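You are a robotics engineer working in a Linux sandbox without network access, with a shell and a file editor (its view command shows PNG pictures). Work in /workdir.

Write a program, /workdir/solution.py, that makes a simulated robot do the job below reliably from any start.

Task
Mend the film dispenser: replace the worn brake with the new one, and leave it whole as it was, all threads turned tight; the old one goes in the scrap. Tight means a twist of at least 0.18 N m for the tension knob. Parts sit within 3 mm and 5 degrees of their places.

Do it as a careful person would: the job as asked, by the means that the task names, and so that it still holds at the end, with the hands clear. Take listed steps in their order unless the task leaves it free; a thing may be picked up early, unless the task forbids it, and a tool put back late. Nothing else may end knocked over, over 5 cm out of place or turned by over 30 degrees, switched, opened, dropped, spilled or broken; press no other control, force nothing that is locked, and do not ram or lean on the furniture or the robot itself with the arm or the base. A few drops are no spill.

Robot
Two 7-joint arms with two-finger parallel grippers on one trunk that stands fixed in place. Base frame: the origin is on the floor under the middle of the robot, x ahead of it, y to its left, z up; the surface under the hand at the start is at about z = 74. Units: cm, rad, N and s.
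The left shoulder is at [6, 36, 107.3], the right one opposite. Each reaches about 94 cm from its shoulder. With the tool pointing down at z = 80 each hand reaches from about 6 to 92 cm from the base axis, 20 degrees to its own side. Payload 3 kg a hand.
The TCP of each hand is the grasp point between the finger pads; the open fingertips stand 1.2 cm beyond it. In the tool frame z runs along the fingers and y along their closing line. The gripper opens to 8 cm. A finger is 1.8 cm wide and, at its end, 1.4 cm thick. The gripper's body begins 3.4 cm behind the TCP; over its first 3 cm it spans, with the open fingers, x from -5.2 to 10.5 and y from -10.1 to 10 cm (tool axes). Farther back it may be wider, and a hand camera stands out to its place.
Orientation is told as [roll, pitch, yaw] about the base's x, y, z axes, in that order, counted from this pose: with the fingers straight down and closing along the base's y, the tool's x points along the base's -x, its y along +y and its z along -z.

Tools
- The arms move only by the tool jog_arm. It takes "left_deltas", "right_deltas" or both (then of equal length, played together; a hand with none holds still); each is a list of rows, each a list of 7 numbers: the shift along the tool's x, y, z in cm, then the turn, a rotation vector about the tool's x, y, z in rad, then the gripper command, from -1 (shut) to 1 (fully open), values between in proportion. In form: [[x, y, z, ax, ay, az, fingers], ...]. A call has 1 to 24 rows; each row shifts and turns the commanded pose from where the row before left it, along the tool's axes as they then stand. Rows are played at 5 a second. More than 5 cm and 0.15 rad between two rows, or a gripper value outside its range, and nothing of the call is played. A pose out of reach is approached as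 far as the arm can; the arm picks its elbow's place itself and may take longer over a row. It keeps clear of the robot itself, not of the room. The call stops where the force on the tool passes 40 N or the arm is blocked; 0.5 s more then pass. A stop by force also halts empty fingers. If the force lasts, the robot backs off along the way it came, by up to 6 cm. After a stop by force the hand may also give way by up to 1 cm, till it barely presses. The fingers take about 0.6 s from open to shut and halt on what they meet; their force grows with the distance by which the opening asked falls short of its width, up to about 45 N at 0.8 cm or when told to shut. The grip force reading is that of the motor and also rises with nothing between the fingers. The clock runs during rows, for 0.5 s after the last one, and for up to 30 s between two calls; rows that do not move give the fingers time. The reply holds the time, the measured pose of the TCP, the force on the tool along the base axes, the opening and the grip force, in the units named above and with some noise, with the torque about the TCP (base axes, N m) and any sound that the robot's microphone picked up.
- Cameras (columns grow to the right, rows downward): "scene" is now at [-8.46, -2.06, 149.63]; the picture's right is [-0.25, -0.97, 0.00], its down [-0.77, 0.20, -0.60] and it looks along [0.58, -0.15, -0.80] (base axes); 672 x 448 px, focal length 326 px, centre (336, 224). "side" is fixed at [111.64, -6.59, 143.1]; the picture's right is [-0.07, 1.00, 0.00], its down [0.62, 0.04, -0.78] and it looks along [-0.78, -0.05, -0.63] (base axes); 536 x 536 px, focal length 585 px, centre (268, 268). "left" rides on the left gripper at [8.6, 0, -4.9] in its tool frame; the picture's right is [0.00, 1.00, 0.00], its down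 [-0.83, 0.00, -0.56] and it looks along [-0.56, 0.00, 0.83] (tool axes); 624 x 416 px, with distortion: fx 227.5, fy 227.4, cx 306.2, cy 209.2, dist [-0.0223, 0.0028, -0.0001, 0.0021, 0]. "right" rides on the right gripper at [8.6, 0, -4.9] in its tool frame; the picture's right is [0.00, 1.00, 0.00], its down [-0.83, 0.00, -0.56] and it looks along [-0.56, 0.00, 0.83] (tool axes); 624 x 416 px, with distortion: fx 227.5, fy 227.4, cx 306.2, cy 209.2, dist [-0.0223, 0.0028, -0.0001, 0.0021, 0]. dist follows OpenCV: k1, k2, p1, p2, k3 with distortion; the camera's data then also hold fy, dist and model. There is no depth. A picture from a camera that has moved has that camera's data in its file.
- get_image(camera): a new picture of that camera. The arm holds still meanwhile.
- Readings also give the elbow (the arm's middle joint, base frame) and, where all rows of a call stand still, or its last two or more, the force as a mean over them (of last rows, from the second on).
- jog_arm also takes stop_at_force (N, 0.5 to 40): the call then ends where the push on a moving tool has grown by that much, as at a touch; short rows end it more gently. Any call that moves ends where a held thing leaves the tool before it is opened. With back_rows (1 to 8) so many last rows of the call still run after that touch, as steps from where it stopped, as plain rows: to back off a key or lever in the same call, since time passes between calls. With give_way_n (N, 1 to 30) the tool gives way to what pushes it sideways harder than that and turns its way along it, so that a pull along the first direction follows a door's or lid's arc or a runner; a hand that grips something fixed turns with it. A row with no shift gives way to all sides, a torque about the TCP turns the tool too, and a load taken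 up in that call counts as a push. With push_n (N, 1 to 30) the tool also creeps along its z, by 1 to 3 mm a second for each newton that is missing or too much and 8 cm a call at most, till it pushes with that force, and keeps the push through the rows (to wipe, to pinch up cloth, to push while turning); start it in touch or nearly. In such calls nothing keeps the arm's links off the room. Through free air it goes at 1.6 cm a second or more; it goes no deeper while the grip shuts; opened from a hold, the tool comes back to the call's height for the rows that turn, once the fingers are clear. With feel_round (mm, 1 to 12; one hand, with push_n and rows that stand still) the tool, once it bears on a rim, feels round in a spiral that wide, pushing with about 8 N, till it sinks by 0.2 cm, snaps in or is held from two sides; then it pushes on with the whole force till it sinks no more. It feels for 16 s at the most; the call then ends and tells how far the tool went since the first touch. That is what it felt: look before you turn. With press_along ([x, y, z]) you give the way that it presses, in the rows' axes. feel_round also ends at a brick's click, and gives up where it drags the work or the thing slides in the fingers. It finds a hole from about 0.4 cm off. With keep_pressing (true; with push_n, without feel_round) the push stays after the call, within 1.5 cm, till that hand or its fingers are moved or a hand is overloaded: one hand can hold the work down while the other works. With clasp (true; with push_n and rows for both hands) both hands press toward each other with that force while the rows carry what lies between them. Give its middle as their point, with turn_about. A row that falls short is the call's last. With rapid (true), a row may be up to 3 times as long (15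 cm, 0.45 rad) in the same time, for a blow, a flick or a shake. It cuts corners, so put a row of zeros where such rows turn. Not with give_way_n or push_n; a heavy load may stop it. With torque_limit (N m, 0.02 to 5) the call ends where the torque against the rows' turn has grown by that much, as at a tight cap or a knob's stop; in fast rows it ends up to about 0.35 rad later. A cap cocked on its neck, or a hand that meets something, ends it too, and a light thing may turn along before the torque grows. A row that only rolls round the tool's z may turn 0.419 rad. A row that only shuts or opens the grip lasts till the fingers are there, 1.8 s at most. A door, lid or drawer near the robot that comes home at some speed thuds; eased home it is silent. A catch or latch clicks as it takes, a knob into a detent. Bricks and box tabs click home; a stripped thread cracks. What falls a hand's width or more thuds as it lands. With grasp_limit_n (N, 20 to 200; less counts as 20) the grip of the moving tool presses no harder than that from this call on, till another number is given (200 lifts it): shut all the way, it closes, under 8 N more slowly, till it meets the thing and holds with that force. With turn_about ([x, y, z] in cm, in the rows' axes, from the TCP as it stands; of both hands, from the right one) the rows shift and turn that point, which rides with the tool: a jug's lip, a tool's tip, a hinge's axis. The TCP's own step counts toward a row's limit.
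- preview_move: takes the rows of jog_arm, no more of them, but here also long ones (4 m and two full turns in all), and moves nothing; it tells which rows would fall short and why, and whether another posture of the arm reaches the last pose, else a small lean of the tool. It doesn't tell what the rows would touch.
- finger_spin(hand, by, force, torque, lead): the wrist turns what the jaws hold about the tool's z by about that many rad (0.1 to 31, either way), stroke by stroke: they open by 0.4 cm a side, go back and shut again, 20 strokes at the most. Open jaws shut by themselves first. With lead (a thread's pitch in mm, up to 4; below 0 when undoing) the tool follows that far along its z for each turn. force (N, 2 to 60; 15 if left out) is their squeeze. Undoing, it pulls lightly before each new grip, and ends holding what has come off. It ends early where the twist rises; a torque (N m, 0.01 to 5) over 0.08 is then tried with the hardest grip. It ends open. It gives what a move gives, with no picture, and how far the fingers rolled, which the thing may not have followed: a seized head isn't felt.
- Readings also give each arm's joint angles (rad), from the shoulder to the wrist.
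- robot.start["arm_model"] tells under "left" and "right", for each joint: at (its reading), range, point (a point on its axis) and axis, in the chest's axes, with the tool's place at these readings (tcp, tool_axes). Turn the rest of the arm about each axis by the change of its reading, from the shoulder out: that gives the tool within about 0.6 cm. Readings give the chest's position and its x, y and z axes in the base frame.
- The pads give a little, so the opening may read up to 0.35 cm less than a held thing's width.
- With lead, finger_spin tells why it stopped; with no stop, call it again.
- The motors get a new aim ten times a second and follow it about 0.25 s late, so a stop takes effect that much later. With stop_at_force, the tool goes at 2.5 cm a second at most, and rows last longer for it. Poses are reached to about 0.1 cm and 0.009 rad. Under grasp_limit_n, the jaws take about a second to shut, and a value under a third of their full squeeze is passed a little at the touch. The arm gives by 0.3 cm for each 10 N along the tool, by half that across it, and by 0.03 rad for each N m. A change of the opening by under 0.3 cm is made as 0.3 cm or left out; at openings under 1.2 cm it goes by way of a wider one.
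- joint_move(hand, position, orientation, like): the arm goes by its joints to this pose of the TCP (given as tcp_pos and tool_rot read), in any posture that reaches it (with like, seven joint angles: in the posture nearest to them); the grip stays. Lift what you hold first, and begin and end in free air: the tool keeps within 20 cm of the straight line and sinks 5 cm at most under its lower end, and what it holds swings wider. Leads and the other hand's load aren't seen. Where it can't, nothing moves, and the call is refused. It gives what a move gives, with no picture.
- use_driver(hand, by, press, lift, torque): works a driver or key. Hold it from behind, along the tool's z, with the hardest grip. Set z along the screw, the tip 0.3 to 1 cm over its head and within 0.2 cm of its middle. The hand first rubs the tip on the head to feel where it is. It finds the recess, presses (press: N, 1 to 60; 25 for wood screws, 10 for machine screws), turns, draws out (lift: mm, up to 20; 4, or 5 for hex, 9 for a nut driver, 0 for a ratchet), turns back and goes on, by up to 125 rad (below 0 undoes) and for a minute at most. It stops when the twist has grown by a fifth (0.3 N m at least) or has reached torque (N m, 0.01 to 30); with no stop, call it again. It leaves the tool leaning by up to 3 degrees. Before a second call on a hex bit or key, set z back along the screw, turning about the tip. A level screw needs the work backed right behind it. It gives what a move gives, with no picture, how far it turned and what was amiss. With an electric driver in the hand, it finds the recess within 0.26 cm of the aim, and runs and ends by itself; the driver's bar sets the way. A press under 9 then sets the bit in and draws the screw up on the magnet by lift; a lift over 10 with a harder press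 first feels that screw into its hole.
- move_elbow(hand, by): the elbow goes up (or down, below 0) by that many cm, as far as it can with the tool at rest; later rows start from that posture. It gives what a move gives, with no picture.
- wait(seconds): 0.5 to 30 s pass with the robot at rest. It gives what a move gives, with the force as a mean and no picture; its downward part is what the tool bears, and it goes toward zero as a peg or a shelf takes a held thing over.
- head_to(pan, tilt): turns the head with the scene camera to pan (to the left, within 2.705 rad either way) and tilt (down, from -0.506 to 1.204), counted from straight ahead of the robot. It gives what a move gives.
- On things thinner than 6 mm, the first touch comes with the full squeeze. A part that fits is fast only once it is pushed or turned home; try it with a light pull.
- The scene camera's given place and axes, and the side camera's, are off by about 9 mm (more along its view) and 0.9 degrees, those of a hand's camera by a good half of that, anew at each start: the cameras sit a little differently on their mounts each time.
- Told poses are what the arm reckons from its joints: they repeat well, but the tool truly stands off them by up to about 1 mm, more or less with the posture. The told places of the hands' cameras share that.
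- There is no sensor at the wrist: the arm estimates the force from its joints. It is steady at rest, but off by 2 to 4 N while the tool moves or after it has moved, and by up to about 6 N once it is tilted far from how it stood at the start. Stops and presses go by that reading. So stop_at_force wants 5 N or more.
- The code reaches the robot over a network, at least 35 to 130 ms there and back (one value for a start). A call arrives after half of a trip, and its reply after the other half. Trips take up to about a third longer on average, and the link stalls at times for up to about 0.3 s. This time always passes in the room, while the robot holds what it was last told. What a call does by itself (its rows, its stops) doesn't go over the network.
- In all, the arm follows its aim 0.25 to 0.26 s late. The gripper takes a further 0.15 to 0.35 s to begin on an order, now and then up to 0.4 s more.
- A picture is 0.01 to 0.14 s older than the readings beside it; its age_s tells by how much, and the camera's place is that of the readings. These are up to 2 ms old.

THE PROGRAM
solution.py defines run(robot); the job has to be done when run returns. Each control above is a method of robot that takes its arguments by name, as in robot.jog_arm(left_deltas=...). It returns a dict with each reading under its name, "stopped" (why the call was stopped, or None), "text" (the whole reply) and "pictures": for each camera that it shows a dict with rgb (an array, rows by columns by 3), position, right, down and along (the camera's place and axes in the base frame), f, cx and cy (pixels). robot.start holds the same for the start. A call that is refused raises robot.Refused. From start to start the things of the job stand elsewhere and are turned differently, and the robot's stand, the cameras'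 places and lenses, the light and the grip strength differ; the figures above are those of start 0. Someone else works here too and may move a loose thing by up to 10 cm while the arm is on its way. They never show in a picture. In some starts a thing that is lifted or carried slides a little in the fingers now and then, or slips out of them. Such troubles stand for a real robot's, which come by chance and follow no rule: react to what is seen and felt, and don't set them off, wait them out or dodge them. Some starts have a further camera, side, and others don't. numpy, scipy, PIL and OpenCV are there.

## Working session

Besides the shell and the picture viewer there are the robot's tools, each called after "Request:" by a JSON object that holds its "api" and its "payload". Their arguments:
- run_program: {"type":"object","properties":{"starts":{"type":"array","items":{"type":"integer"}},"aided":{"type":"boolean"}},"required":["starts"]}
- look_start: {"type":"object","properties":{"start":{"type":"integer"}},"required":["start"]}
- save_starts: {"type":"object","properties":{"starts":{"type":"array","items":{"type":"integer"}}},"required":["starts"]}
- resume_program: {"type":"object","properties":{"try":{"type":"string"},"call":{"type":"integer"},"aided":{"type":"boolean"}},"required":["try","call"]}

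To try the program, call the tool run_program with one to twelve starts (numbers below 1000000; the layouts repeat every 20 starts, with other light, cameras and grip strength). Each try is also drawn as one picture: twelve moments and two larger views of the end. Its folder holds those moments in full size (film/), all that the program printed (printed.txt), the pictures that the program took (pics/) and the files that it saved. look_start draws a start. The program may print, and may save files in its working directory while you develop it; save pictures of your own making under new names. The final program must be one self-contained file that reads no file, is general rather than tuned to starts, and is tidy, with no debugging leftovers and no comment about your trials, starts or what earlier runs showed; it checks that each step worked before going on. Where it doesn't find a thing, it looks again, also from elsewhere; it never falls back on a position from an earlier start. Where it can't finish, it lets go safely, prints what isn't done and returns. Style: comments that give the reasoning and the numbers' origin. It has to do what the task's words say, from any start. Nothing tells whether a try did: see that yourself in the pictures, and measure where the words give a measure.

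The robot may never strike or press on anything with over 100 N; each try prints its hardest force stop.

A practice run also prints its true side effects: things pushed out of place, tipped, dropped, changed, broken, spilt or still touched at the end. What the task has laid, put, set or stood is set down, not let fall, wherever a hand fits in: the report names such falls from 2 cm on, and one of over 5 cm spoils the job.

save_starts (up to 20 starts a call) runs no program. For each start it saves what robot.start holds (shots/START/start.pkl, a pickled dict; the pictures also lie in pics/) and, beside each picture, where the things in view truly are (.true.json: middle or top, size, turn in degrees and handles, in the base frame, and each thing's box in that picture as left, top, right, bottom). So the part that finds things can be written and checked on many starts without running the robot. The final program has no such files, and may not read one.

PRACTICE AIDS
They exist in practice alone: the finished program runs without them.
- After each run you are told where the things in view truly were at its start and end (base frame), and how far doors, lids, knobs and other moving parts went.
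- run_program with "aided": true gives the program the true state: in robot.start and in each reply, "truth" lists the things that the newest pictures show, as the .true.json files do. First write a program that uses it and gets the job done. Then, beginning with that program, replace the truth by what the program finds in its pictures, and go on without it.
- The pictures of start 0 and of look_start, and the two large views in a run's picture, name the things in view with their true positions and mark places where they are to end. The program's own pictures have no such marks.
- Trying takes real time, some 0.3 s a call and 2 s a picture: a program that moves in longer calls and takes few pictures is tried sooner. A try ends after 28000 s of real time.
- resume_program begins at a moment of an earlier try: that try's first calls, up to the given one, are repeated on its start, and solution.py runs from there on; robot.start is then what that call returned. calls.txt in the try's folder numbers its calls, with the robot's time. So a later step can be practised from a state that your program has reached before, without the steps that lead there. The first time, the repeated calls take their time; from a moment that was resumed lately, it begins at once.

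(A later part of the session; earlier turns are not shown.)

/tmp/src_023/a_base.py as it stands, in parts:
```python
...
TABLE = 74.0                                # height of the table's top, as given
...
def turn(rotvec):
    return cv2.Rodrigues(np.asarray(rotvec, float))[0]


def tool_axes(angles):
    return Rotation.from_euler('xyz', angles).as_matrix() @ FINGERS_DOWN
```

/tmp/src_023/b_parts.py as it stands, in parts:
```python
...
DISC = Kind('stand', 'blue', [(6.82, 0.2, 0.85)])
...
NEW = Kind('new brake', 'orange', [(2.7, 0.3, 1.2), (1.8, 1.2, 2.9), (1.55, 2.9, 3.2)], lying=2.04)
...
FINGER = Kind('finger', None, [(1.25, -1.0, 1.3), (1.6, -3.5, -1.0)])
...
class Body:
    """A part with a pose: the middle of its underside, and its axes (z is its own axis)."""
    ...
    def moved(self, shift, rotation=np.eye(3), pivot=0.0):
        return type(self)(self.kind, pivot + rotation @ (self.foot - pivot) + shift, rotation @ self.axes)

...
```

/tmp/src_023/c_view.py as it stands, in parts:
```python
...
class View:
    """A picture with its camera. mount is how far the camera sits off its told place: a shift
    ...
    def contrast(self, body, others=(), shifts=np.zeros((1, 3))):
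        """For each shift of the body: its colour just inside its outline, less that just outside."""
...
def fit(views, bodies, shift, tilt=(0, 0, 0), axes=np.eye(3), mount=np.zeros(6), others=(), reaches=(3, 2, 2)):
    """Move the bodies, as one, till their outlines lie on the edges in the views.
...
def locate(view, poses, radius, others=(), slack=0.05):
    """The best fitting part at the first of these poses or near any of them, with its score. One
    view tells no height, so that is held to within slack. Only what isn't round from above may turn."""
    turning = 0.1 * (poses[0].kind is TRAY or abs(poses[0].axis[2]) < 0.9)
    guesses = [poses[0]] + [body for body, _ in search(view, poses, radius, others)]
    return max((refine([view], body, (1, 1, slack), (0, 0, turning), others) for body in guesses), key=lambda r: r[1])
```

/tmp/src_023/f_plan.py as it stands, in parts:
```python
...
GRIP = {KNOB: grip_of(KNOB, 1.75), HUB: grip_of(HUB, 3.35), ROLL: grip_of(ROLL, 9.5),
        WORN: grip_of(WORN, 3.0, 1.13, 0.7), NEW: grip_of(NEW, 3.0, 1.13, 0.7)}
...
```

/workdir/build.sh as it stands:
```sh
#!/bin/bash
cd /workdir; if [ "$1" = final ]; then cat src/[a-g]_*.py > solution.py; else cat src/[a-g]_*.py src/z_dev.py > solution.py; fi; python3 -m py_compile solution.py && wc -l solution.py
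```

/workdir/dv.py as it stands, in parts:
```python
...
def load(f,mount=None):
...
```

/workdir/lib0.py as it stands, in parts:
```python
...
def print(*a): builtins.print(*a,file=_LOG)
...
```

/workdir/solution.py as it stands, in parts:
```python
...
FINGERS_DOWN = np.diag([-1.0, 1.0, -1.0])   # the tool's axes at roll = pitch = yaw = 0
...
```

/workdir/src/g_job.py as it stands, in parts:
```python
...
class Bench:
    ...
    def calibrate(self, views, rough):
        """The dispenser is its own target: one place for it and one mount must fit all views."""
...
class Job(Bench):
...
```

View /workdir/v/m1009.png

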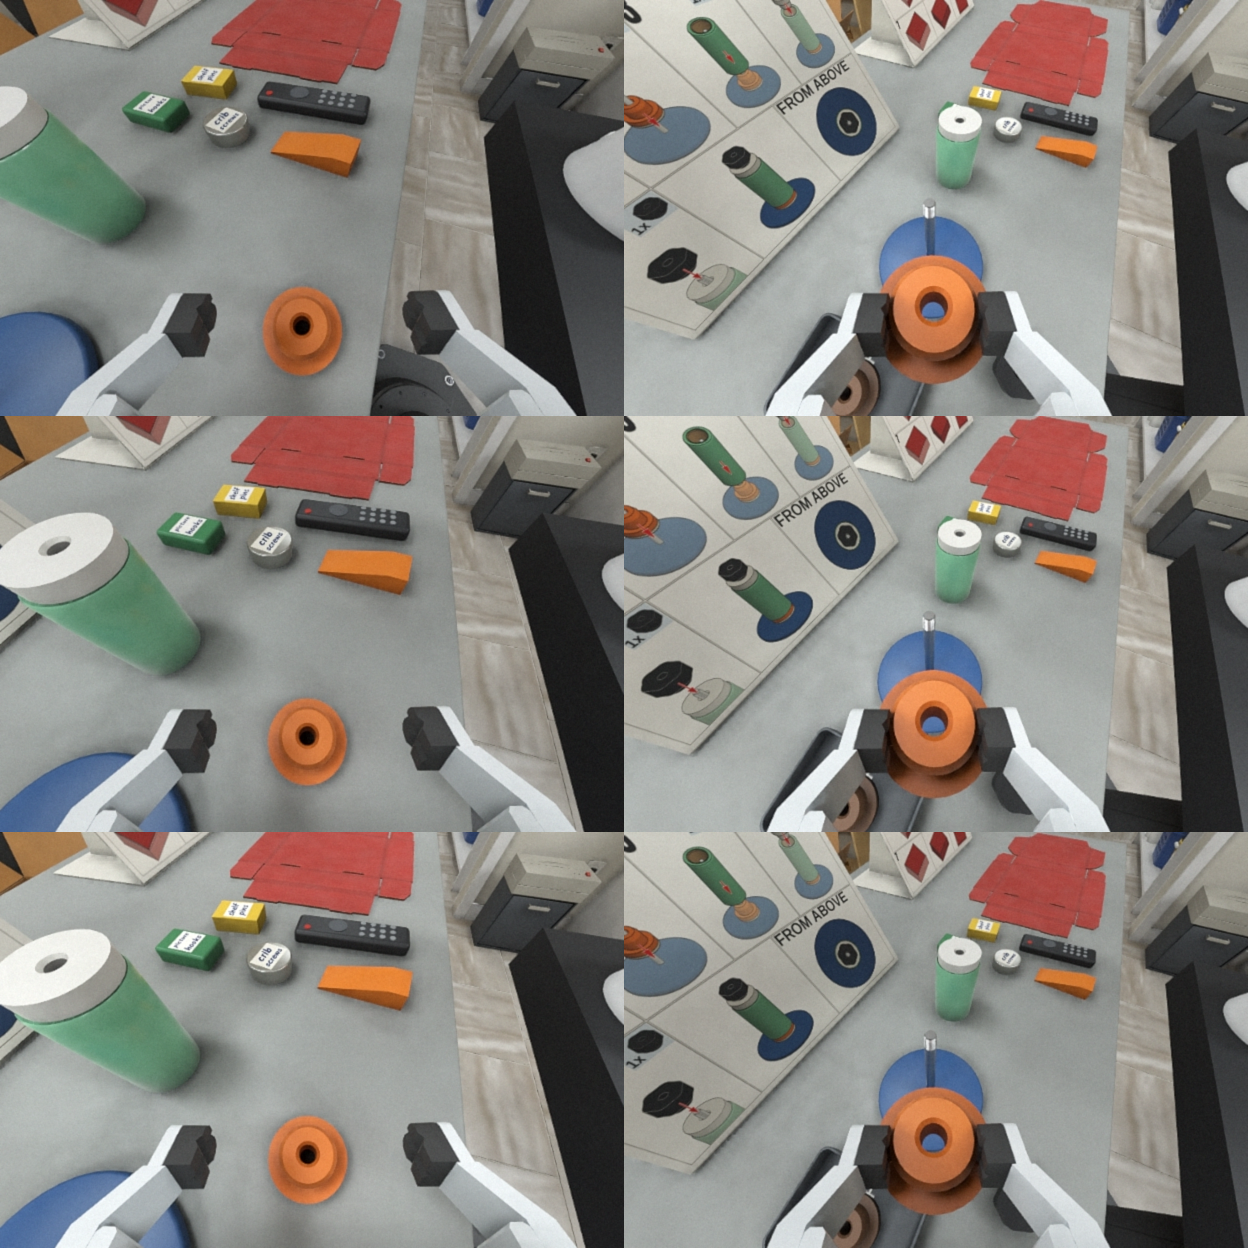

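```bash
cd /workdir && cat runs/024_start1009/pics/147_right.json; echo; cat runs/024_start1009/pics/002_scene.json; echo; cat t.py | head -60; cat src/z_dev.py
```

```text
{"position": [46.86, 5.75, 104.47], "right": [-0.8955, -0.4451, -0.0076], "down": [-0.3804, 0.7738, -0.5064], "along": [0.2314, -0.4505, -0.8623], "f": 227.5, "cx": 306.2, "cy": 209.2, "fy": 227.4, "dist": [-0.0223, 0.0028, -0.0001, 0.0021, 0], "model": "radial", "age_s": 0.048}
{"position": [-8.12, -1.17, 149.85], "right": [-0.1397, -0.9902, 0.0001], "down": [-0.7725, 0.109, -0.6256], "along": [0.6195, -0.0875, -0.7801], "f": 336.0, "cx": 336.0, "cy": 224.0, "age_s": 0.042}
from dv import *
K={k.name:k for k in (DISC,ROD,WORN,NEW,ROLL,HUB,KNOB,TRAY)}
def bench(f):
    v=load(f); st=v.d['state']; b=Job.__new__(Job); b.stand=st['stand']; b.on_rod=[K[n] for n in st['on_rod']]; b.hub_in_roll=st['hub']; b.failed_at=[]; b.strays={}; b.knob_up=0
    b.loose={K[n]:(Tray if K[n] is TRAY else Body)(K[n],*x) for n,x in st['loose'].items()}
    m,h,vo=pickle.load(open(os.path.dirname(f)+'/ground.pkl','rb')); b.ground=Ground(m); b.ground.height=h; b.ground.votes=vo; b.held=None
    return v,b
if __name__=='__main__':
  for r in sorted(glob.glob('runs/01[56]_start*')):
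    for f in sorted(glob.glob(r+'/p*_approach.pkl')):
        v,b=bench(f); ang=np.array(v.d['last']['right_tool_rot'])
        if ang[1]<1.1: continue
        kind=WORN if WORN in b.on_rod else NEW; but=(DISC,ROD,WORN) if kind is WORN else (NEW,)
        poses,costs=b.options(GRIP[kind],b.body_of(kind).foot,6.1,but)
        used=pose_for(GRIP[kind],b.body_of(kind).foot,ang[2]); P=arm_shape(used,hand_points(6.1))
        print(f[9:-4].ljust(20),'used tw %5.2f clash %5.1f low %.1f | best %.2f tw %5.2f  n<.5: %d'%((ang[2]-bearing(used[0])+np.pi)%(2*np.pi)-np.pi,b.ground.clash(b.bodies(but),P),P[-12:,2].min()-74-5.3,costs.min(),poses[costs.argmin()][1][2]-bearing(used[0]),(costs<.5).sum()))
  v,b=bench('runs/016_start8/p15_scrap.pkl'); poses,costs=b.options(GRIP[NEW],b.loose[NEW].foot,6.1,(NEW,)); print(np.array([p[1][2] for p in poses])); print(costs)

# ======== development hooks ========
import pickle, traceback, time, builtins, zlib
_LOG = open('log.txt', 'w', buffering=1)
def log(*a): builtins.print(*a, file=_LOG)
_NAMES = {DISC:'film dispenser stand',WORN:'worn brake',NEW:'new brake',ROLL:'narrow film roll',HUB:'top hub',KNOB:'tension knob',TRAY:'scrap tray'}
_T = {}; _S = {'n': 1, 'calls': 0, 'job': None, 'clock': 0, 'step': '', 'inject': None, 'rows': 0}
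_f = lambda v, n=2: ' '.join('%.*f' % (n, x) for x in v)
_call = Hand.call
def _c(self, name, **kw):
    job = _S['job']; inj = _S['inject']
    if inj and name == 'jog_arm' and job.held and self.least_width and job.held.kind.name == inj[0] and _S['step'] == inj[1]:
        rows = kw['right_deltas']
        if _S['rows'] + len(rows) > inj[2]:
            k = max(0, inj[2] - _S['rows']); _S['inject'] = None; log('!! injected drop', inj)
            g = min(1, (self.width + .6) / 4 - 1)
            kw['right_deltas'] = (rows[:k] + [r[:6] + [g] for r in rows[k:k + 3]] + [[0] * 6 + [g], [0] * 6 + [-1]])[-24:]
        _S['rows'] += len(rows)
    try: o = _call(self, name, **kw)
    except Dropped: o = None
    _S['calls'] += 1; _S['clock'] = self.readings['clock']; h = self.side; r = self.readings
    for x in r.pop('truth', None) or []: _T[x['name']] = x
    ex = [l for l in r['text'].split('\n') if not l.startswith(('left', 'right_', 'right j', 'clock', 'chest', 'head', 'stops so', 'taken', 'hardest press'))]
    ex = [('STOP-F' if 'changed by as much' in e else e[:260]) for e in ex]
    if name == 'preview_move':
        if 'every row' not in r['text']: log(' ', _S['calls'], 'prev', *[e[:120] for e in ex])
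    elif name == 'get_image' and o:
        p = dict(o['pictures'][kw['camera']]); p['png'] = cv2.imencode('.png', p.pop('rgb'))[1]
        tag = [f.name for f in traceback.extract_stack() if f.name not in ('_c', '_w', 'look', 'look_at')][-1]
        st = dict(mount=job.mount, stand=job.stand, on_rod=[k.name for k in job.on_rod], loose={k.name: (b.foot, b.axes) for k, b in job.loose.items()},
                  held=job.held and (job.held.kind.name, job.held.foot, job.held.axes), hub=job.hub_in_roll)
        pickle.dump({'pic': p, 'truth': list(_T.values()), 'last': {k: v for k, v in r.items() if k not in ('pictures', 'truth', 'arm_model')}, 'state': st}, open('p%02d_%s.pkl' % (_S['n'], tag), 'wb'))
        log(' ', _S['calls'], 'pic', _S['n'], tag); _S['n'] += 1
    else:
        rel = ''
        if job and job.held and _NAMES[job.held.kind] in _T:
            x = _T[_NAMES[job.held.kind]]; rel = 'rel ' + _f((np.array(x['centre']) - self.at) @ self.axes, 1) + ' t%d' % x['tilt']
        if _S['step'] == 'tighten' and _T: rel = 'knob %s %s stand %s' % (_T[_NAMES[KNOB]]['yaw'], _T[_NAMES[KNOB]]['centre'][2], _T[_NAMES[DISC]]['yaw'])
        log(' ', _S['calls'], name[:4], r['clock'], _f(self.at), '|', _f(r[h + '_tool_rot']), 'F', _f(r[h + '_force'], 0), 'Tz', r[h + '_wrist_torque'][2], 'w', self.width, round(r[h + '_grasp_force']), rel, *ex)
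    if o is None: raise Dropped('the part slipped out of the fingers')
    return o
Hand.call = _c
def _err(kind, body):
    x = _T.get(_NAMES[kind])
    if not x: return '%s %s tilt %.0f' % (kind.name, _f(body.middle), np.degrees(np.arccos(np.clip(body.axis[2], -1, 1))))
    c = body.at(15.3 / 2 if kind is DISC else kind.height / 2)
    return 'ERR %s %s tilt %.1f/%d' % (kind.name, _f(c - x['centre']), np.degrees(np.arccos(np.clip(body.axis[2], -1, 1))), x['tilt'])
def _wrap(name, after=None):
    fn = getattr(Job, name)
    def _w(self, *a, **k):
        if not after:
            log('>', name, *[getattr(x, 'name', '') for x in a], self.held.kind.name if self.held else '', _S['clock'])
            if name in 'take park scrap seat tighten recover check': _S['step'] = name; _S['rows'] = 0
        try: r = fn(self, *a, **k)
        except Trouble as e:
            if not hasattr(e, 'seen'): e.seen = 1; log('!!', name, repr(e))
            raise
        if after: log('=', name, after(self, r, *a))
        return r
    setattr(Job, name, _w)
_refine = refine; _R = []
def refine(*a):
    r = _refine(*a); _R.append(r); return r
def _sc(n=2):
    s = ' '.join('%.2f/%d' % (q, np.degrees(np.arccos(np.clip(b.axis[2], -1, 1)))) for b, q in sorted(_R, key=lambda r: -r[1])[:n]); _R.clear(); return s
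for _n in 'survey unscrew take park scrap seat screw_on tighten recover back_off let_go'.split(): _wrap(_n)
_wrap('calibrate', lambda j, r, *a: '%d views %s mount %s %s' % (len(a[0]), _err(DISC, Body(DISC, j.stand)), _f(j.mount[:3]), _f(np.degrees(j.mount[3:]))))
_wrap('survey', lambda j, r: _sc(0) + ' '.join(_err(k, b) for k, b in j.loose.items()))
_wrap('measure_stand', lambda j, r, *a: '%s %s %s' % (r, _sc(), _err(DISC, Body(DISC, j.stand))))
_wrap('measure_held', lambda j, r, v: ('slide %.2f ' % slide_of(v, j.carried()[0]) if j.held.kind in (KNOB, HUB) else '') + '%s foot %s axis %s %s' % (r, _f(j.held.foot), _f(j.held.axis), _err(j.held.kind, j.carried()[0])))
_wrap('measure_loose', lambda j, r, k, *a: '%s %s %s' % (r, _sc(), _err(k, j.loose[k])))
_wrap('inspect', lambda j, r, k, spot: 'at %s score %.2f [%s] %s' % (_f(spot, 1), r[1], _sc(6), _err(k, r[0])))
_wrap('has_fallen_home', lambda j, r, k: '%s %s' % (r, _sc()))
_wrap('sort_out_hub', lambda j, r, *a: '%s %s' % (j.hub_in_roll, _sc()))
_wrap('nudge', lambda j, r: '%.2f' % r)
_wrap('check', lambda j, r: _sc()); _wrap('check')
_wrap('travel', lambda j, r, poses, costs, *a, **k: 'cost %.2f (min %.2f) pitch %.2f twist %.2f' % ([c for p, c in zip(poses, costs) if p is r][0], costs.min(), r[1][1], r[1][2] - bearing(r[0])))
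_init = Job.__init__
def _i(self, robot): _S['job'] = self; _init(self, robot)
Job.__init__ = _i
_run = run
_INJECT = {}
def run(robot):
    import os
    _S['inject'] = _INJECT.get(int(os.getcwd().split('start')[-1]))
    if _S['inject']: log('inject', _S['inject'])
    t = time.process_time()
    try: _run(robot)
    except Exception as e:
        log(traceback.format_exc()); print('EXC', repr(e))
    j = _S['job']
    if j.ground: pickle.dump((j.ground.middle, j.ground.height, j.ground.votes), open('ground.pkl', 'wb'))
    print('end', _S['clock'], 'cpu %.0f' % (time.process_time() - t))
```

```bash
cd /workdir && cat dv.py | head -40; cat > rp.py <<'E'
"""replay helpers for the pictures of final runs"""
import sys, glob, json, pickle, os
import numpy as np
from PIL import Image
exec(''.join(open(f).read() for f in sorted(glob.glob('src/[a-g]_*.py'))))
np.set_printoptions(precision=2, suppress=True, linewidth=170)
_d=pickle.load(open(sorted(glob.glob('runs/023_start107/p05*'))[0],'rb'))
_A=tool_axes(_d['last']['right_tool_rot']); _p=np.array(_d['last']['right_tcp_pos'])
CAM_P=(np.array(_d['pic']['position'])-_p)@_A
CAM_A=_A.T@np.column_stack([_d['pic'][k] for k in ('right','down','along')])
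def pic(f):
    p=json.load(open(f[:-4]+'.json')); p['rgb']=np.array(Image.open(f).convert('RGB')); return p
def tool(p):
    A=np.column_stack([p[k] for k in ('right','down','along')])@CAM_A.T
    return np.array(p['position'])-A@CAM_P, A
def view(p,mount,width):
    at,ax=tool(p)
    return View(p,mount,[Body(FINGER, at + side * (width / 2 + 0.8) * ax[:, 1], ax) for side in (-1, 1)])
def calib(run):
    c=run+'/calib.pkl'
    if os.path.exists(c): return pickle.load(open(c,'rb'))
    fs=sorted(glob.glob(run+'/pics/*_right.png'))[1:8]
    sv=View(pic(sorted(glob.glob(run+'/pics/*_scene.png'))[1]))
    rough=locate(sv,[Body(DISC,[55,-5,TABLE])],45)[0].foot
    j=Job.__new__(Job); j.calibrate([view(pic(f),np.zeros(6),8) for f in fs],rough)
    pickle.dump((j.mount,j.stand),open(c,'wb')); return j.mount,j.stand
E
cat > t3.py <<'E'
from rp import *
for run in sorted(glob.glob(sys.argv[1])):
    mount,stand=calib(run)
    for f in sorted(glob.glob(run+'/pics/*_right.png')):
        p=pic(f); at,ax=tool(p)
        if abs(ax[2,2]+np.cos(1.13))>0.05 or at[2]<90: continue
        v=view(p,mount,3.5); b=GRIP[NEW].moved(at,ax)
        if v.contrast(b)[0]<0.15: continue
        out=[]
        for t0 in (-0.1,0,0.1):
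            b0=b.moved(0,turn(ax[:,1]*t0),b.at(2.2))
            (r,),q=fit([v],[b0],(0.4,0.02,0.4),(0,0.1,0),ax,reaches=(14,8,5,3))
            out.append('%5.1f q%.2f %s'%(np.degrees(np.cross(b.axis,r.axis)@ax[:,1]),q,((r.middle-b.middle)@ax)[::2]))
        print(f[9:].replace('/pics',''),mount[:3],np.degrees(mount[3:]),*out,sep=' | ')
E
python3 t3.py 'runs/024_start*'
```

```text
# offline helpers
import pickle,glob,sys,os,time
from mont import mont
for _f in sorted(glob.glob('/workdir/src/[a-g]_*.py')): exec(compile(open(_f).read(),_f,'exec'))
np.set_printoptions(precision=2,suppress=True,linewidth=160)
NAMES={DISC:'film dispenser stand',ROD:'film dispenser stand',WORN:'worn brake',NEW:'new brake',ROLL:'narrow film roll',HUB:'top hub',KNOB:'tension knob'}
def load(f,mount=None):
    d=pickle.load(open(sorted(glob.glob(f))[0],'rb')); L=d['last']; fg=[]
    if 'png' in d['pic']: d['pic']['rgb']=cv2.imdecode(d['pic']['png'],1)
    if mount is None: mount=d['state']['mount'] if 'state' in d else np.zeros(6)
    tcp=np.array(L['right_tcp_pos']); R=tool_axes(L['right_tool_rot']); w=L['right_gripper_width']
    if 'dist' in d['pic']: fg=[Body(FINGER,tcp+R[:,1]*s*(w/2+.8),R) for s in(-1,1)]
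    else: mount=np.zeros(6)
    v=View(d['pic'],mount,fg); v.truth={t['name']:t for t in d['truth'] or []}; v.tcp=tcp; v.R=R; v.w=w; v.raw=d['pic']['rgb']; v.d=d; v.name=os.path.basename(sorted(glob.glob(f))[0])[:-4]
    return v
def true_body(v,k):
    t=v.truth[NAMES[k]]; return Body(k,np.array(t['centre'])-[0,0,t['size'][2]/2],turn([0,0,np.radians(t['yaw'])]))
def draw(v,bodies,others=(),sc=3,pad=15,edges=True):
    im=cv2.resize(np.ascontiguousarray(v.raw[...,::-1]),None,fx=sc,fy=sc,interpolation=cv2.INTER_CUBIC); P=[]
    for i,b in enumerate(bodies):
        if not b.kind.colour: continue
        p,n,_=v.outline(i,[*bodies,*others])
        if not len(p): continue
        px=v.project(p); P.append(px)
        for q in px: cv2.circle(im,tuple(np.int32((q+.5)*sc*4-2)),4,(0,255,255),-1,cv2.LINE_AA,2)
    if not P: return im[:50,:50]
    P=np.vstack(P); a=np.maximum(P.min(0)-pad,0).astype(int)*sc; b=(P.max(0)+pad).astype(int)*sc
    return im[a[1]:b[1],a[0]:b[0]]
from collections import defaultdict
def resid(v,B,acc,others=(),reach=2):
    for i,b in enumerate(B):
        if not b.kind.colour: continue
        p,n,_=v.outline(i,[*B,*others])
        if not len(p): continue
        e,w=v.edges(p,n,b.kind.colour,reach); m=((e-v.project(p))*n).sum(1)*((p-v.eye)@v.axes[:,2])/v.focal[0]
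        l=(p-b.foot)@b.axes; 
        ray=unit(p-v.eye); rad=unit(l*[1,1,0])@b.axes.T; tg=np.cross(b.axis,rad); o=unit(np.cross(tg,ray)); o*=np.sign((o*rad).sum(1))[:,None]
        for k in range(len(p)):
            z=round(l[k,2],2); rim=z in np.round(b.kind.cylinders[:,1:],2)
            if w[k]>.3: acc[b.kind.name,z if rim else -1].append((m[k],(o[k]@rad[k]) if rim else 1,o[k]@b.axis if rim else 0))
start1000/151_right.png | [ 0.22  0.1  -0.53] | [-0.27  0.25  0.53] |  -2.7 q0.84 [ 0.02 -0.04] |   1.1 q0.88 [-0.13 -0.01] |  -1.4 q0.85 [-0.02 -0.04]
start1001/156_right.png | [ 0.09  0.03 -0.51] | [ 0.08 -0.29 -0.05] |  -0.7 q0.86 [-0.07  0.09] |  -0.3 q0.87 [-0.09  0.09] |   1.0 q0.86 [-0.13  0.1 ]
start1002/151_right.png | [-0.11 -0.2  -1.61] | [-0.5   0.21 -0.07] |  -1.2 q0.79 [ 0.1  -0.26] |   1.8 q0.81 [-0.06 -0.19] |   2.4 q0.81 [-0.08 -0.19]
start1003/150_right.png | [-0.17 -0.13 -0.33] | [-0.46  0.23 -0.21] |   0.5 q0.86 [-0.13  0.09] |   1.3 q0.86 [-0.15  0.09] |  -4.5 q0.82 [0.05 0.07]
start1004/149_right.png | [-0.61 -0.21 -0.02] | [0.48 0.96 0.1 ] |  -7.0 q0.76 [ 0.03 -0.13] |  -7.5 q0.81 [ 0.06 -0.13] |   1.6 q0.86 [-0.24 -0.13]
start1005/155_right.png | [0.27 0.29 0.44] | [ 0.1   0.58 -0.25] |   0.1 q0.94 [-0.09 -0.07] |   0.4 q0.94 [-0.09 -0.06] |   1.0 q0.93 [-0.1  -0.07]
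start1006/148_right.png | [-0.21 -0.01  0.5 ] | [-0.21  0.11 -0.07] |  -0.2 q0.92 [-0.24 -0.03] |   0.1 q0.92 [-0.25 -0.03] |   1.3 q0.90 [-0.27 -0.04]
start1007/147_right.png | [-0.32  0.36  0.16] | [-0.52  0.5   0.11] |   1.2 q0.85 [-0.22 -0.09] |   1.5 q0.88 [-0.22 -0.09] |   1.6 q0.87 [-0.23 -0.09]
start1008/223_right.png | [0.4 0.  0.5] | [-0.57 -0.31  0.07] |  -0.2 q0.80 [0.06 0.05] |   0.9 q0.80 [0.03 0.04] |   1.4 q0.80 [0.02 0.04]
start1009/147_right.png | [-0.11  0.    0.43] | [0.27 0.31 0.67] |   0.7 q0.85 [-0.15  0.05] |   0.9 q0.85 [-0.17  0.05] |   1.6 q0.85 [-0.18  0.05]
start1009/180_right.png | [-0.11  0.    0.43] | [0.27 0.31 0.67] |   0.6 q0.88 [-0.11  0.1 ] |   1.3 q0.88 [-0.13  0.09] |   1.7 q0.88 [-0.13  0.09]
start1009/211_right.png | [-0.11  0.    0.43] | [0.27 0.31 0.67] |   0.2 q0.86 [-0.19  0.1 ] |   0.9 q0.88 [-0.21  0.1 ] |   1.8 q0.85 [-0.23  0.09]
```

```bash
cd /workdir && cat > t4.py <<'E'
from rp import *
rng=np.random.default_rng(0)
for run in sorted(glob.glob(sys.argv[1])):
    mount,stand=calib(run)
    for f in sorted(glob.glob(run+'/pics/*_right.png')):
        p=pic(f); at,ax=tool(p)
        if abs(ax[2,2]+np.cos(1.13))>0.05 or at[2]<90: continue
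        v=view(p,mount,3.4); b=GRIP[NEW].moved(at,ax)
        if v.contrast(b)[0]<0.15: continue
        out=[]
        for k in range(12):
            b0=b.moved(ax@(rng.normal(size=3)*[.2,0,.2]))
            (r,),q=fit([v],[b0],(0.4,0.02,0.4),(0,0.1,0),ax,reaches=(14,8,5,3))
            out.append('%5.1f/%.2f'%(np.degrees(np.cross(b.axis,r.axis)@ax[:,1]),q))
        print(f[9:].replace('/pics','')[:13],*out)
E
python3 t4.py 'runs/024_start*'; grep -h "measure_held" runs/02[123]_start*/log.txt | grep "new brake" | cut -c1-150
```

```text
start1000/151  -0.0/0.88  -0.2/0.88  -1.3/0.86   0.3/0.88   0.7/0.88   0.0/0.87  -0.5/0.87  -3.0/0.86  -0.6/0.87   0.0/0.87  -0.0/0.88  -1.1/0.87
start1001/156   0.5/0.87  -0.2/0.86  -0.2/0.86   0.4/0.87  -0.5/0.85   0.9/0.87   0.9/0.87  -0.4/0.85   0.6/0.88   0.3/0.87  -0.4/0.85   1.1/0.87
start1002/151  -4.6/0.78  -0.8/0.79  -0.5/0.79   3.1/0.78  -0.3/0.79  -6.1/0.74   1.9/0.78   1.6/0.79  -0.4/0.79  -0.9/0.79  -1.5/0.76  -0.5/0.79
start1003/150   2.0/0.81   1.2/0.83   1.7/0.82   1.3/0.85   2.1/0.83   0.7/0.85   2.1/0.85   0.2/0.82   2.2/0.83   0.9/0.82   2.0/0.82   1.7/0.82
start1004/149   0.7/0.89   0.1/0.89   0.5/0.89   0.6/0.88   0.6/0.88   0.5/0.88   0.2/0.88   1.1/0.85  -3.3/0.83   0.5/0.89   0.1/0.89  -4.8/0.84
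start1005/155   0.2/0.94   0.3/0.94   0.5/0.92   0.5/0.94   0.1/0.94  -0.1/0.92   0.3/0.94   0.1/0.93   0.2/0.92   0.3/0.94   0.3/0.94   0.1/0.93
start1006/148  -0.7/0.92  -0.2/0.92  -0.6/0.92  -0.1/0.92  -0.0/0.92   0.0/0.92   0.4/0.93   0.2/0.92  -0.3/0.92  -0.6/0.92   0.0/0.92   0.1/0.92
start1007/147   0.6/0.87   0.7/0.87   1.0/0.87   1.0/0.87   0.8/0.87   0.8/0.87   0.2/0.87   0.4/0.87   0.9/0.87   0.8/0.88   0.9/0.87   0.8/0.87
start1008/223   0.5/0.78   1.0/0.80   0.9/0.79   0.9/0.81   0.7/0.80   1.5/0.80   0.9/0.81   0.4/0.81  -0.0/0.80   0.9/0.80   1.2/0.80   0.2/0.78
start1009/147   0.3/0.87   0.7/0.87   0.1/0.87   0.7/0.88   0.5/0.88   0.7/0.87  -0.1/0.87   0.7/0.87   0.0/0.87  -0.1/0.87  -0.1/0.87   0.1/0.88
start1009/180   1.4/0.92   1.4/0.92   1.5/0.92   1.4/0.91   1.4/0.92   1.3/0.91   1.4/0.91   1.1/0.91   1.5/0.92   1.5/0.92   1.4/0.92   1.5/0.92
start1009/211   0.1/0.88   0.3/0.88  -0.4/0.88  -1.0/0.88   0.5/0.89   5.0/0.54  -0.7/0.89   0.2/0.88  -0.1/0.88   0.5/0.89   0.2/0.88   0.5/0.88
= measure_held True foot -2.36 0.00 2.00 axis 0.90 -0.00 -0.43 ERR new brake 0.04 -0.03 0.14 tilt 0.4/0
= measure_held True foot -2.36 0.05 1.93 axis 0.90 -0.00 -0.43 ERR new brake 0.01 -0.05 -0.01 tilt 0.1/0
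= measure_held True foot -2.45 0.02 1.93 axis 0.90 0.00 -0.43 ERR new brake -0.04 -0.05 0.10 tilt 0.4/0
= measure_held True foot -2.42 0.05 1.96 axis 0.90 -0.01 -0.43 ERR new brake 0.05 -0.06 0.11 tilt 0.5/1
= measure_held True foot -2.40 0.08 1.92 axis 0.90 -0.01 -0.43 ERR new brake 0.08 0.01 0.12 tilt 0.2/1
= measure_held True foot -2.34 0.02 2.15 axis 0.91 -0.00 -0.42 ERR new brake -0.01 -0.22 -0.06 tilt 0.3/0
= measure_held True foot -2.35 0.03 2.02 axis 0.90 0.00 -0.43 ERR new brake 0.01 0.01 0.06 tilt 0.1/0
= measure_held True foot -2.36 -0.02 1.96 axis 0.90 0.00 -0.43 ERR new brake 0.06 -0.12 0.06 tilt 0.1/0
= measure_held True foot -2.41 -0.03 1.94 axis 0.90 -0.00 -0.43 ERR new brake -0.12 0.06 0.02 tilt 0.4/0
= measure_held True foot -2.56 -0.03 2.15 axis 0.90 -0.00 -0.43 ERR new brake -0.03 -0.02 -0.15 tilt 0.2/2
= measure_held True foot -2.27 -0.06 1.98 axis 0.91 0.00 -0.42 ERR new brake 0.04 0.09 0.08 tilt 0.1/0
= measure_held True foot -2.39 -0.02 2.05 axis 0.90 -0.01 -0.43 ERR new brake -0.05 -0.01 0.03 tilt 0.5/1
= measure_held True foot -2.31 -0.02 1.92 axis 0.90 -0.00 -0.43 ERR new brake -0.09 0.00 0.16 tilt 0.2/0
= measure_held True foot -2.36 0.01 2.04 axis 0.90 0.00 -0.43 ERR new brake -0.08 0.04 0.08 tilt 0.0/0
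= measure_held True foot -2.43 -0.03 1.93 axis 0.90 -0.00 -0.43 ERR new brake -0.09 0.09 0.08 tilt 0.5/0
= measure_held True foot -2.41 -0.03 1.93 axis 0.90 -0.00 -0.43 ERR new brake -0.06 0.08 0.09 tilt 0.1/2
= measure_held True foot -2.40 -0.03 2.01 axis 0.90 0.00 -0.43 ERR new brake 0.15 -0.22 0.10 tilt 0.2/0
= measure_held True foot -2.42 0.02 1.99 axis 0.90 0.00 -0.43 ERR new brake -0.13 0.01 0.02 tilt 0.1/0
= measure_held True foot -2.41 -0.04 1.88 axis 0.91 0.00 -0.42 ERR new brake 0.07 0.05 0.05 tilt 0.2/0
= measure_held True foot -2.56 0.03 2.00 axis 0.90 0.00 -0.43 ERR new brake -0.05 0.05 -0.10 tilt 0.2/2
= measure_held True foot -2.33 0.04 1.94 axis 0.90 0.00 -0.43 ERR new brake -0.06 0.15 0.08 tilt 0.2/0
= measure_held True foot -2.26 0.06 1.90 axis 0.90 0.00 -0.43 ERR new brake -0.05 0.19 0.14 tilt 0.3/0
= measure_held True foot -2.37 0.05 2.00 axis 0.90 -0.00 -0.43 ERR new brake -0.07 0.12 0.29 tilt 0.2/0
```

```bash
cd /workdir && ./build.sh
```

```text
1672 solution.py
```

Request:
{"api": "run_program", "payload": {"starts": [1009], "aided": true}}

```text
start 1009: the program ran to its end; ended at 390 s after 225 calls; force stops 0; side effects: none; picture: runs/025_start1009/film.png
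truly, at the start (base frame, cm): film dispenser stand middle [51.5, -2.8, 81.7], turned -111.0 degrees; new brake middle [34.6, -14.7, 75.6], turned -10.0 degrees; narrow film roll middle [51.5, -2.8, 81.8], turned -111.0 degrees; top hub middle [51.5, -2.8, 86.4], turned -111.0 degrees; tension knob middle [51.5, -2.8, 89.2], turned -111.0 degrees; worn brake middle [51.5, -2.8, 77.2], turned -111.0 degrees; scrap top [53.0, 12.8, 74.4], turned 90.0 degrees; caster wheel middle [58.4, 27.5, 81.7], turned to 0.0 degrees (shut 0.0, open 360.0); caster wheel middle [50.4, 27.5, 81.7], turned to -0.0 degrees (shut 0.0, open 360.0); caster wheel middle [58.4, 34.5, 81.7], turned to 0.0 degrees (shut 0.0, open 360.0); brake caster middle [58.2, 27.5, 78.4], turned 0.0 degrees; caster wheel middle [50.4, 34.5, 81.7], turned to -0.0 degrees (shut 0.0, open 360.0); brake caster middle [58.2, 34.5, 78.4], turned 0.0 degrees; screw tin middle [49.5, -31.5, 75.0], turned -100.0 degrees; plain caster middle [49.2, 27.5, 78.4], turned 0.0 degrees; scrap tray middle [53.0, 12.8, 75.4], turned -90.0 degrees
truly, at the end (base frame, cm): film dispenser stand middle [51.1, -3.1, 81.7], turned -117.0 degrees; new brake middle [51.1, -3.1, 77.2], turned -4.0 degrees; narrow film roll middle [51.1, -3.1, 81.8], turned -137.0 degrees; top hub middle [51.1, -3.1, 86.4], turned -137.0 degrees; tension knob middle [51.1, -3.1, 89.2], turned -25.0 degrees; worn brake middle [52.9, 12.5, 76.0], turned -90.0 degrees; scrap top [53.0, 12.8, 74.4], turned 90.0 degrees; scrap tray middle [53.0, 12.8, 75.4], turned -90.0 degrees; caster wheel middle [50.4, 27.5, 81.7], turned to -0.0 degrees (shut 0.0, open 360.0); caster wheel middle [58.4, 27.5, 81.7], turned to 0.0 degrees (shut 0.0, open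 360.0); plain caster middle [49.2, 27.5, 78.4], turned 0.0 degrees; brake caster middle [58.2, 27.5, 78.4], turned 0.0 degrees; caster wheel middle [50.4, 34.5, 81.7], turned to -0.0 degrees (shut 0.0, open 360.0); caster wheel middle [58.4, 34.5, 81.7], turned to 0.0 degrees (shut 0.0, open 360.0); caster block middle [53.0, 31.0, 75.7], turned -90.0 degrees; plain caster middle [49.2, 34.5, 78.4], turned 0.0 degrees
truly, parts that move: caster wheel turns from 0 (shut) to 360 (open) degrees: 0 at the start, 0 to 0 on the way, 0 at the end; caster wheel turns from 0 (shut) to 360 (open) degrees: -0 at the start, -0 to -0 on the way, -0 at the end; caster wheel turns from 0 (shut) to 360 (open) degrees: 0 at the start, 0 to 0 on the way, 0 at the end; caster wheel turns from 0 (shut) to 360 (open) degrees: -0 at the start, -0 to -0 on the way, -0 at the end; caster wheel turns from 0 (shut) to 360 (open) degrees: -0 at the start, -0 to -0 on the way, -0 at the end; red parts box inner wall turns from 90 (shut) to 0 (open) degrees: -0 at the start, -0 to -0 on the way, -0 at the end; red parts box wall top turns from 90 (shut) to 0 (open) degrees: -0 at the start, -0 to -0 on the way, -0 at the end; red parts box right front ear turns from 90 (shut) to 0 (open) degrees: -0 at the start, -0 to -0 on the way, -0 at the end
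The dispenser is mended.
end 390.0 cpu 17
```

```bash
cd /workdir && cp /tmp/final_024.py solution.py; grep -n "^[=>!]" runs/025_start1009/log.txt | cut -c1-190 | sed -n 1,90p
```

```text
1:> survey  0
18:= calibrate 7 views ERR stand -0.07 0.01 0.03 tilt 0.0/0 mount -0.13 -0.04 0.48 0.21 0.39 0.60
19:= survey ERR new brake -0.30 -0.25 0.08 tilt 0.0/0 ERR scrap tray -0.27 0.19 0.09 tilt 0.0/0
20:> take tension knob  15.9
23:= travel cost 0.00 (min 0.00) pitch -0.00 twist -0.44
25:= measure_stand True 0.98/0 0.98/0 ERR stand -0.03 0.02 0.03 tilt 0.0/0
29:> unscrew  34.3
67:> park tension knob 110.2
70:= travel cost 0.01 (min 0.00) pitch 0.00 twist 2.70
75:= measure_loose True 0.94/0 0.94/0 ERR tension knob -0.10 0.08 0.08 tilt 0.0/0
76:> take film roll  120.8
78:= travel cost 0.01 (min 0.00) pitch -0.00 twist 2.71
80:= measure_stand True 0.98/0 0.98/0 ERR stand -0.14 0.04 0.03 tilt 0.0/0
86:> park film roll 136.5
89:= travel cost 0.01 (min 0.00) pitch 0.00 twist 2.71
94:= measure_loose True 0.48/0 0.47/0 ERR film roll -0.22 0.01 0.08 tilt 0.0/0
95:> take worn brake  147.3
97:= travel cost 0.00 (min 0.00) pitch 1.13 twist 2.30
99:= measure_stand True 0.99/0 0.99/0 ERR stand -0.15 0.05 0.03 tilt 0.0/0
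106:> scrap worn brake 168.1
109:= travel cost 0.30 (min 0.30) pitch 0.80 twist 2.44
111:= measure_loose True 0.80/0 0.80/0 ERR scrap tray -0.18 0.03 0.09 tilt 0.0/0
114:= travel cost 0.30 (min 0.30) pitch 0.80 twist 2.44
120:= measure_loose True 0.96/0 0.96/0 ERR worn brake -0.17 0.06 0.08 tilt 0.0/0
121:> take new brake  182.2
124:= travel cost 0.00 (min 0.00) pitch 1.13 twist 1.25
126:= measure_loose True 0.99/0 0.99/0 ERR new brake -0.11 0.09 0.08 tilt 0.0/0
133:> seat new brake 196.2
135:= travel cost 0.00 (min 0.00) pitch 1.13 twist 1.38
137:= measure_held True foot -2.44 0.03 1.86 axis 0.90 0.00 -0.43 ERR new brake -0.03 0.10 0.20 tilt 0.0/0
138:= measure_stand True 0.99/0 0.99/0 ERR stand -0.19 0.04 0.03 tilt 0.0/0
144:> take film roll  213.2
147:= travel cost 0.00 (min 0.00) pitch -0.00 twist 1.66
149:= measure_loose True 0.47/0 0.47/0 ERR film roll -0.18 0.04 0.08 tilt 0.0/0
154:> seat film roll 224.0
156:= travel cost 0.00 (min 0.00) pitch 0.00 twist 1.40
158:= measure_held True foot -0.09 0.13 9.42 axis 0.01 0.00 -1.00 ERR film roll -0.15 0.01 0.26 tilt 0.9/0
159:= measure_stand True 0.98/0 0.98/0 ERR stand -0.20 0.02 0.03 tilt 0.0/0
166:> take tension knob  239.2
169:= travel cost 0.00 (min 0.00) pitch -0.00 twist 1.13
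171:= measure_loose True 0.86/0 0.86/0 ERR tension knob -0.11 0.09 0.08 tilt 0.0/0
177:> seat tension knob 252.1
179:= travel cost -0.81 (min -0.81) pitch 0.01 twist 2.71
181:= measure_held slide 0.10 True foot -0.01 0.01 1.79 axis 0.00 -0.00 -1.00 ERR tension knob -0.06 -0.00 0.03 tilt 0.3/1
182:= measure_stand True 0.96/0 0.96/0 ERR stand -0.15 0.01 0.03 tilt 0.0/0
185:> screw_on tension knob 258.9
207:> tighten  314.6
210:= travel cost 0.00 (min 0.00) pitch -0.00 twist 1.00
212:= measure_stand True 0.97/0 0.97/0 ERR stand -0.18 0.04 0.03 tilt 0.0/0
220:= nudge 0.00
223:= nudge 0.01
228:= nudge 0.50
231:= nudge 0.29
234:= nudge 0.17
237:= nudge -0.04
240:= nudge 0.21
243:= nudge 0.44
246:= nudge 0.80
250:> check  377.9
253:= travel cost 2.02 (min 2.02) pitch -0.00 twist -0.80
256:= travel cost 2.08 (min 2.08) pitch 0.00 twist 2.29
258:= measure_stand True 0.97/0 0.97/0 ERR stand -0.12 0.06 0.03 tilt 0.0/0
261:= travel cost 1.85 (min 1.85) pitch 0.00 twist 0.10
263:= measure_loose True 0.89/0 0.88/0 ERR worn brake -0.12 0.16 0.08 tilt 0.0/0
264:= check 
265:> let_go  386.9
```

```bash
cd /workdir && cat > t5.py <<'E'
from rp import *
run='runs/024_start1009'
mount,stand=calib(run); print(GRIP[NEW].foot,mount,stand)
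for n in ('147','180','211'):
    p=pic(run+'/pics/%s_right.png'%n); at,ax=tool(p); b=GRIP[NEW].moved(at,ax)
    print(n, at, Rotation.from_matrix(ax@FINGERS_DOWN).as_euler('xyz'))
    for w in (3.2,3.3,3.4,3.5,3.6):
        v=view(p,mount,w); out=[]
        for dx in (-.3,-.15,0,.15,.3):
          for dz in (-.2,0,.2):
            (r,),q=fit([v],[b.moved(ax@[dx,0,dz])],(0.4,0.02,0.4),(0,0.1,0),ax,reaches=(14,8,5,3))
            out.append('%4.1f'%(np.degrees(np.cross(b.axis,r.axis)@ax[:,1])))
        print(' ',w,*out)
E
python3 t5.py; sed -n 126,137p runs/025_start1009/log.txt | cut -c1-200; cat runs/024_start1009/printed.txt; diff runs/024_start1009/solution.py /tmp/final_024.py && echo same
```

```text
[-2.41  0.    1.91] [-0.11  0.    0.43  0.    0.01  0.01] [51.43 -2.79 74.14]
147 [47.19  5.   94.69] [-0.02  1.13  2.02]
  3.2  1.4  1.2  1.0  1.0  0.3  1.0 -0.1  0.8 -0.1 -0.8  1.1 -0.4 -0.8 -0.4 -0.9
  3.3  0.7  0.9  0.6  0.5  0.2 -0.0  0.4  0.7 -1.2 -0.8  0.2  0.2  0.4  0.4  1.2
  3.4  0.7  0.5  0.6  0.5  0.3  0.4  0.3  0.4  0.6  0.0  0.0  0.5 -0.0  0.2  0.3
  3.5  1.0  0.9  1.1  1.0  0.9  1.2  1.1  0.9  0.9  0.8  0.6  0.8  1.0  0.9  0.8
  3.6  1.5  1.0  1.3  0.9  1.0  1.5  1.1  1.5  1.1  1.3  0.8  0.7  0.9  0.8  0.9
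180 [47.17  5.1  94.4 ] [-0.    1.13  2.03]
  3.2  0.9  1.1  0.9  1.0  0.9  0.9  0.9  0.6  0.7  0.6  0.5  0.4  0.3  0.5  0.4
  3.3  1.4  1.1  1.4  0.7  0.5  0.3  0.2  1.5 -0.4  1.5  0.7 -0.9  0.7  0.6  0.3
  3.4  1.5  1.4  1.1  1.6  1.4  1.3  1.2  1.5  1.2  1.3  1.3  1.3 -2.8  1.2  1.1
  3.5  1.2  1.3  1.4  1.3  1.4  1.3  1.5  1.3  1.1  1.2  1.2  1.0  1.4  1.3  1.4
  3.6  1.8  1.6  1.6  1.7  1.7  1.6  1.5  1.4  1.4  1.6  1.5  1.4  1.3  1.4  1.5
211 [47.38  5.01 94.58] [-0.    1.13  2.02]
  3.2  0.9  0.6  1.7  0.3 -0.1 -0.1 -0.7 -0.3 -0.7 -0.8 -0.5 -0.6 -1.5 -0.9 -0.7
  3.3  1.0  0.8  0.5  0.3 -7.8 -0.1 -0.4 -0.6 -0.7 -1.1 -1.2 -1.4 -1.5  0.2 -0.3
  3.4 -0.4  0.1 -0.2 -0.2  0.2  0.6  0.4  0.1 -0.8 -0.9 -1.1  0.0 -0.3  0.2 -0.2
  3.5  1.2  1.1  1.1  0.8  1.4  1.0  0.9  0.9  0.8  0.8  0.8  0.8  0.5  1.0  0.7
  3.6  2.0  2.0  1.7  1.8  2.0  1.9  1.8  0.9  1.8  1.7  0.9  0.5  0.9  2.1 -0.0
= measure_loose True 0.99/0 0.99/0 ERR new brake -0.11 0.09 0.08 tilt 0.0/0
  115 jog_ 187.1 34.25 -13.88 82.04 | 0.00 1.13 1.91 F 1 -0 2 Tz -0.05 w 6.08 0 
  116 jog_ 187.8 34.25 -13.88 82.04 | 0.00 1.13 1.91 F 1 -0 2 Tz -0.05 w 6.08 0 
  117 jog_ 188.6 34.24 -13.99 82.15 | 0.00 1.13 1.91 F 1 -0 2 Tz -0.19 w 6.08 0 
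  118 jog_ 191.8 34.25 -13.97 77.17 | 0.00 1.13 1.91 F 1 -1 2 Tz -0.23 w 6.08 0 
  119 jog_ 193.7 34.24 -13.97 77.17 | 0.00 1.13 1.90 F 0 -1 2 Tz -0.24 w 3.55 35 
  120 jog_ 196.2 34.23 -13.96 80.25 | 0.00 1.13 1.91 F 0 0 0 Tz -0.32 w 3.54 34 rel -1.1 -0.0 1.4 t0
> seat new brake 196.2
  122 jog_ 199.7 47.52 4.99 94.50 | 0.00 1.13 2.03 F -0 -0 1 Tz -0.04 w 3.54 34 rel -1.1 0.1 1.4 t0
= travel cost 0.00 (min 0.00) pitch 1.13 twist 1.38
  123 pic 17 seat
= measure_held True foot -2.44 0.03 1.86 axis 0.90 0.00 -0.43 ERR new brake -0.03 0.10 0.20 tilt 0.0/0
Setback: the new brake does not go onto the rod
Setback: the new brake does not go onto the rod
Setback: the part slipped out of the fingers
The dispenser is mended.
same
```

```bash
cd /workdir && cat > solution.py <<'E'
import pickle
def run(robot):
    pickle.dump(dict(robot.start), open('probe.pkl', 'wb'))
    print(robot.start['text'])
E
```

```text
(no output)
```

Request:
{"api": "resume_program", "payload": {"try": "024_start1009", "call": 123, "aided": true}}

```text
start 1009: the program ran to its end; ended at 203 s after 0 calls; force stops 0; side effects: wrapper brake is still touched; picture: runs/026_start1009/film.png
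truly, at the start (base frame, cm): film dispenser stand middle [51.5, -2.8, 81.7], turned -111.0 degrees; new brake middle [34.6, -14.7, 75.6], turned -10.0 degrees; narrow film roll middle [51.5, -2.8, 81.8], turned -111.0 degrees; top hub middle [51.5, -2.8, 86.4], turned -111.0 degrees; tension knob middle [51.5, -2.8, 89.2], turned -111.0 degrees; worn brake middle [51.5, -2.8, 77.2], turned -111.0 degrees; scrap top [53.0, 12.8, 74.4], turned 90.0 degrees; caster wheel middle [58.4, 27.5, 81.7], turned to 0.0 degrees (shut 0.0, open 360.0); caster wheel middle [50.4, 27.5, 81.7], turned to -0.0 degrees (shut 0.0, open 360.0); caster wheel middle [58.4, 34.5, 81.7], turned to 0.0 degrees (shut 0.0, open 360.0); brake caster middle [58.2, 27.5, 78.4], turned 0.0 degrees; caster wheel middle [50.4, 34.5, 81.7], turned to -0.0 degrees (shut 0.0, open 360.0); brake caster middle [58.2, 34.5, 78.4], turned 0.0 degrees; screw tin middle [49.5, -31.5, 75.0], turned -100.0 degrees; plain caster middle [49.2, 27.5, 78.4], turned 0.0 degrees; scrap tray middle [53.0, 12.8, 75.4], turned -90.0 degrees
truly, at the end (base frame, cm): film dispenser stand middle [51.5, -2.8, 81.7], turned -110.0 degrees; new brake middle [47.8, 4.3, 93.0], turned -3.0 degrees; narrow film roll middle [54.6, -17.9, 79.0], turned -129.0 degrees; top hub middle [54.6, -18.0, 83.6], turned -128.0 degrees; tension knob middle [38.4, 4.1, 75.2], turned -70.0 degrees; worn brake middle [52.8, 12.8, 76.0], turned -93.0 degrees; scrap top [53.0, 12.8, 74.4], turned 90.0 degrees; scrap tray middle [53.0, 12.8, 75.4], turned -90.0 degrees; caster wheel middle [50.4, 27.5, 81.7], turned to -0.0 degrees (shut 0.0, open 360.0); plain caster middle [49.2, 27.5, 78.4], turned 0.0 degrees; caster wheel middle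 [58.4, 27.5, 81.7], turned to 0.0 degrees (shut 0.0, open 360.0); brake caster middle [58.2, 27.5, 78.4], turned 0.0 degrees; caster wheel middle [50.4, 34.5, 81.7], turned to -0.0 degrees (shut 0.0, open 360.0); caster block middle [53.0, 31.0, 75.7], turned -90.0 degrees; plain caster middle [49.2, 34.5, 78.4], turned 0.0 degrees; end bumper middle [38.5, 31.5, 75.3], turned -90.0 degrees
truly, parts that move: caster wheel turns from 0 (shut) to 360 (open) degrees: 0 at the start, 0 to 0 on the way, 0 at the end; caster wheel turns from 0 (shut) to 360 (open) degrees: -0 at the start, -0 to -0 on the way, -0 at the end; caster wheel turns from 0 (shut) to 360 (open) degrees: 0 at the start, 0 to 0 on the way, 0 at the end; caster wheel turns from 0 (shut) to 360 (open) degrees: -0 at the start, -0 to -0 on the way, -0 at the end; caster wheel turns from 0 (shut) to 360 (open) degrees: -0 at the start, -0 to -0 on the way, -0 at the end; red parts box inner wall turns from 90 (shut) to 0 (open) degrees: -0 at the start, -0 to -0 on the way, -0 at the end; red parts box wall top turns from 90 (shut) to 0 (open) degrees: -0 at the start, -0 to -0 on the way, -0 at the end; red parts box right front ear turns from 90 (shut) to 0 (open) degrees: -0 at the start, -0 to -0 on the way, -0 at the end
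taken
```

```bash
cd /workdir && cp /tmp/final_024.py solution.py; ls -d runs/026*; ls runs/026*/ runs/026*/pics | head -30
```

```text
runs/026_start1009
runs/026_start1009/:
calls.txt
film
film.png
pics
printed.txt
probe.pkl
solution.py

runs/026_start1009/pics:
149_right.json
149_right.png
```

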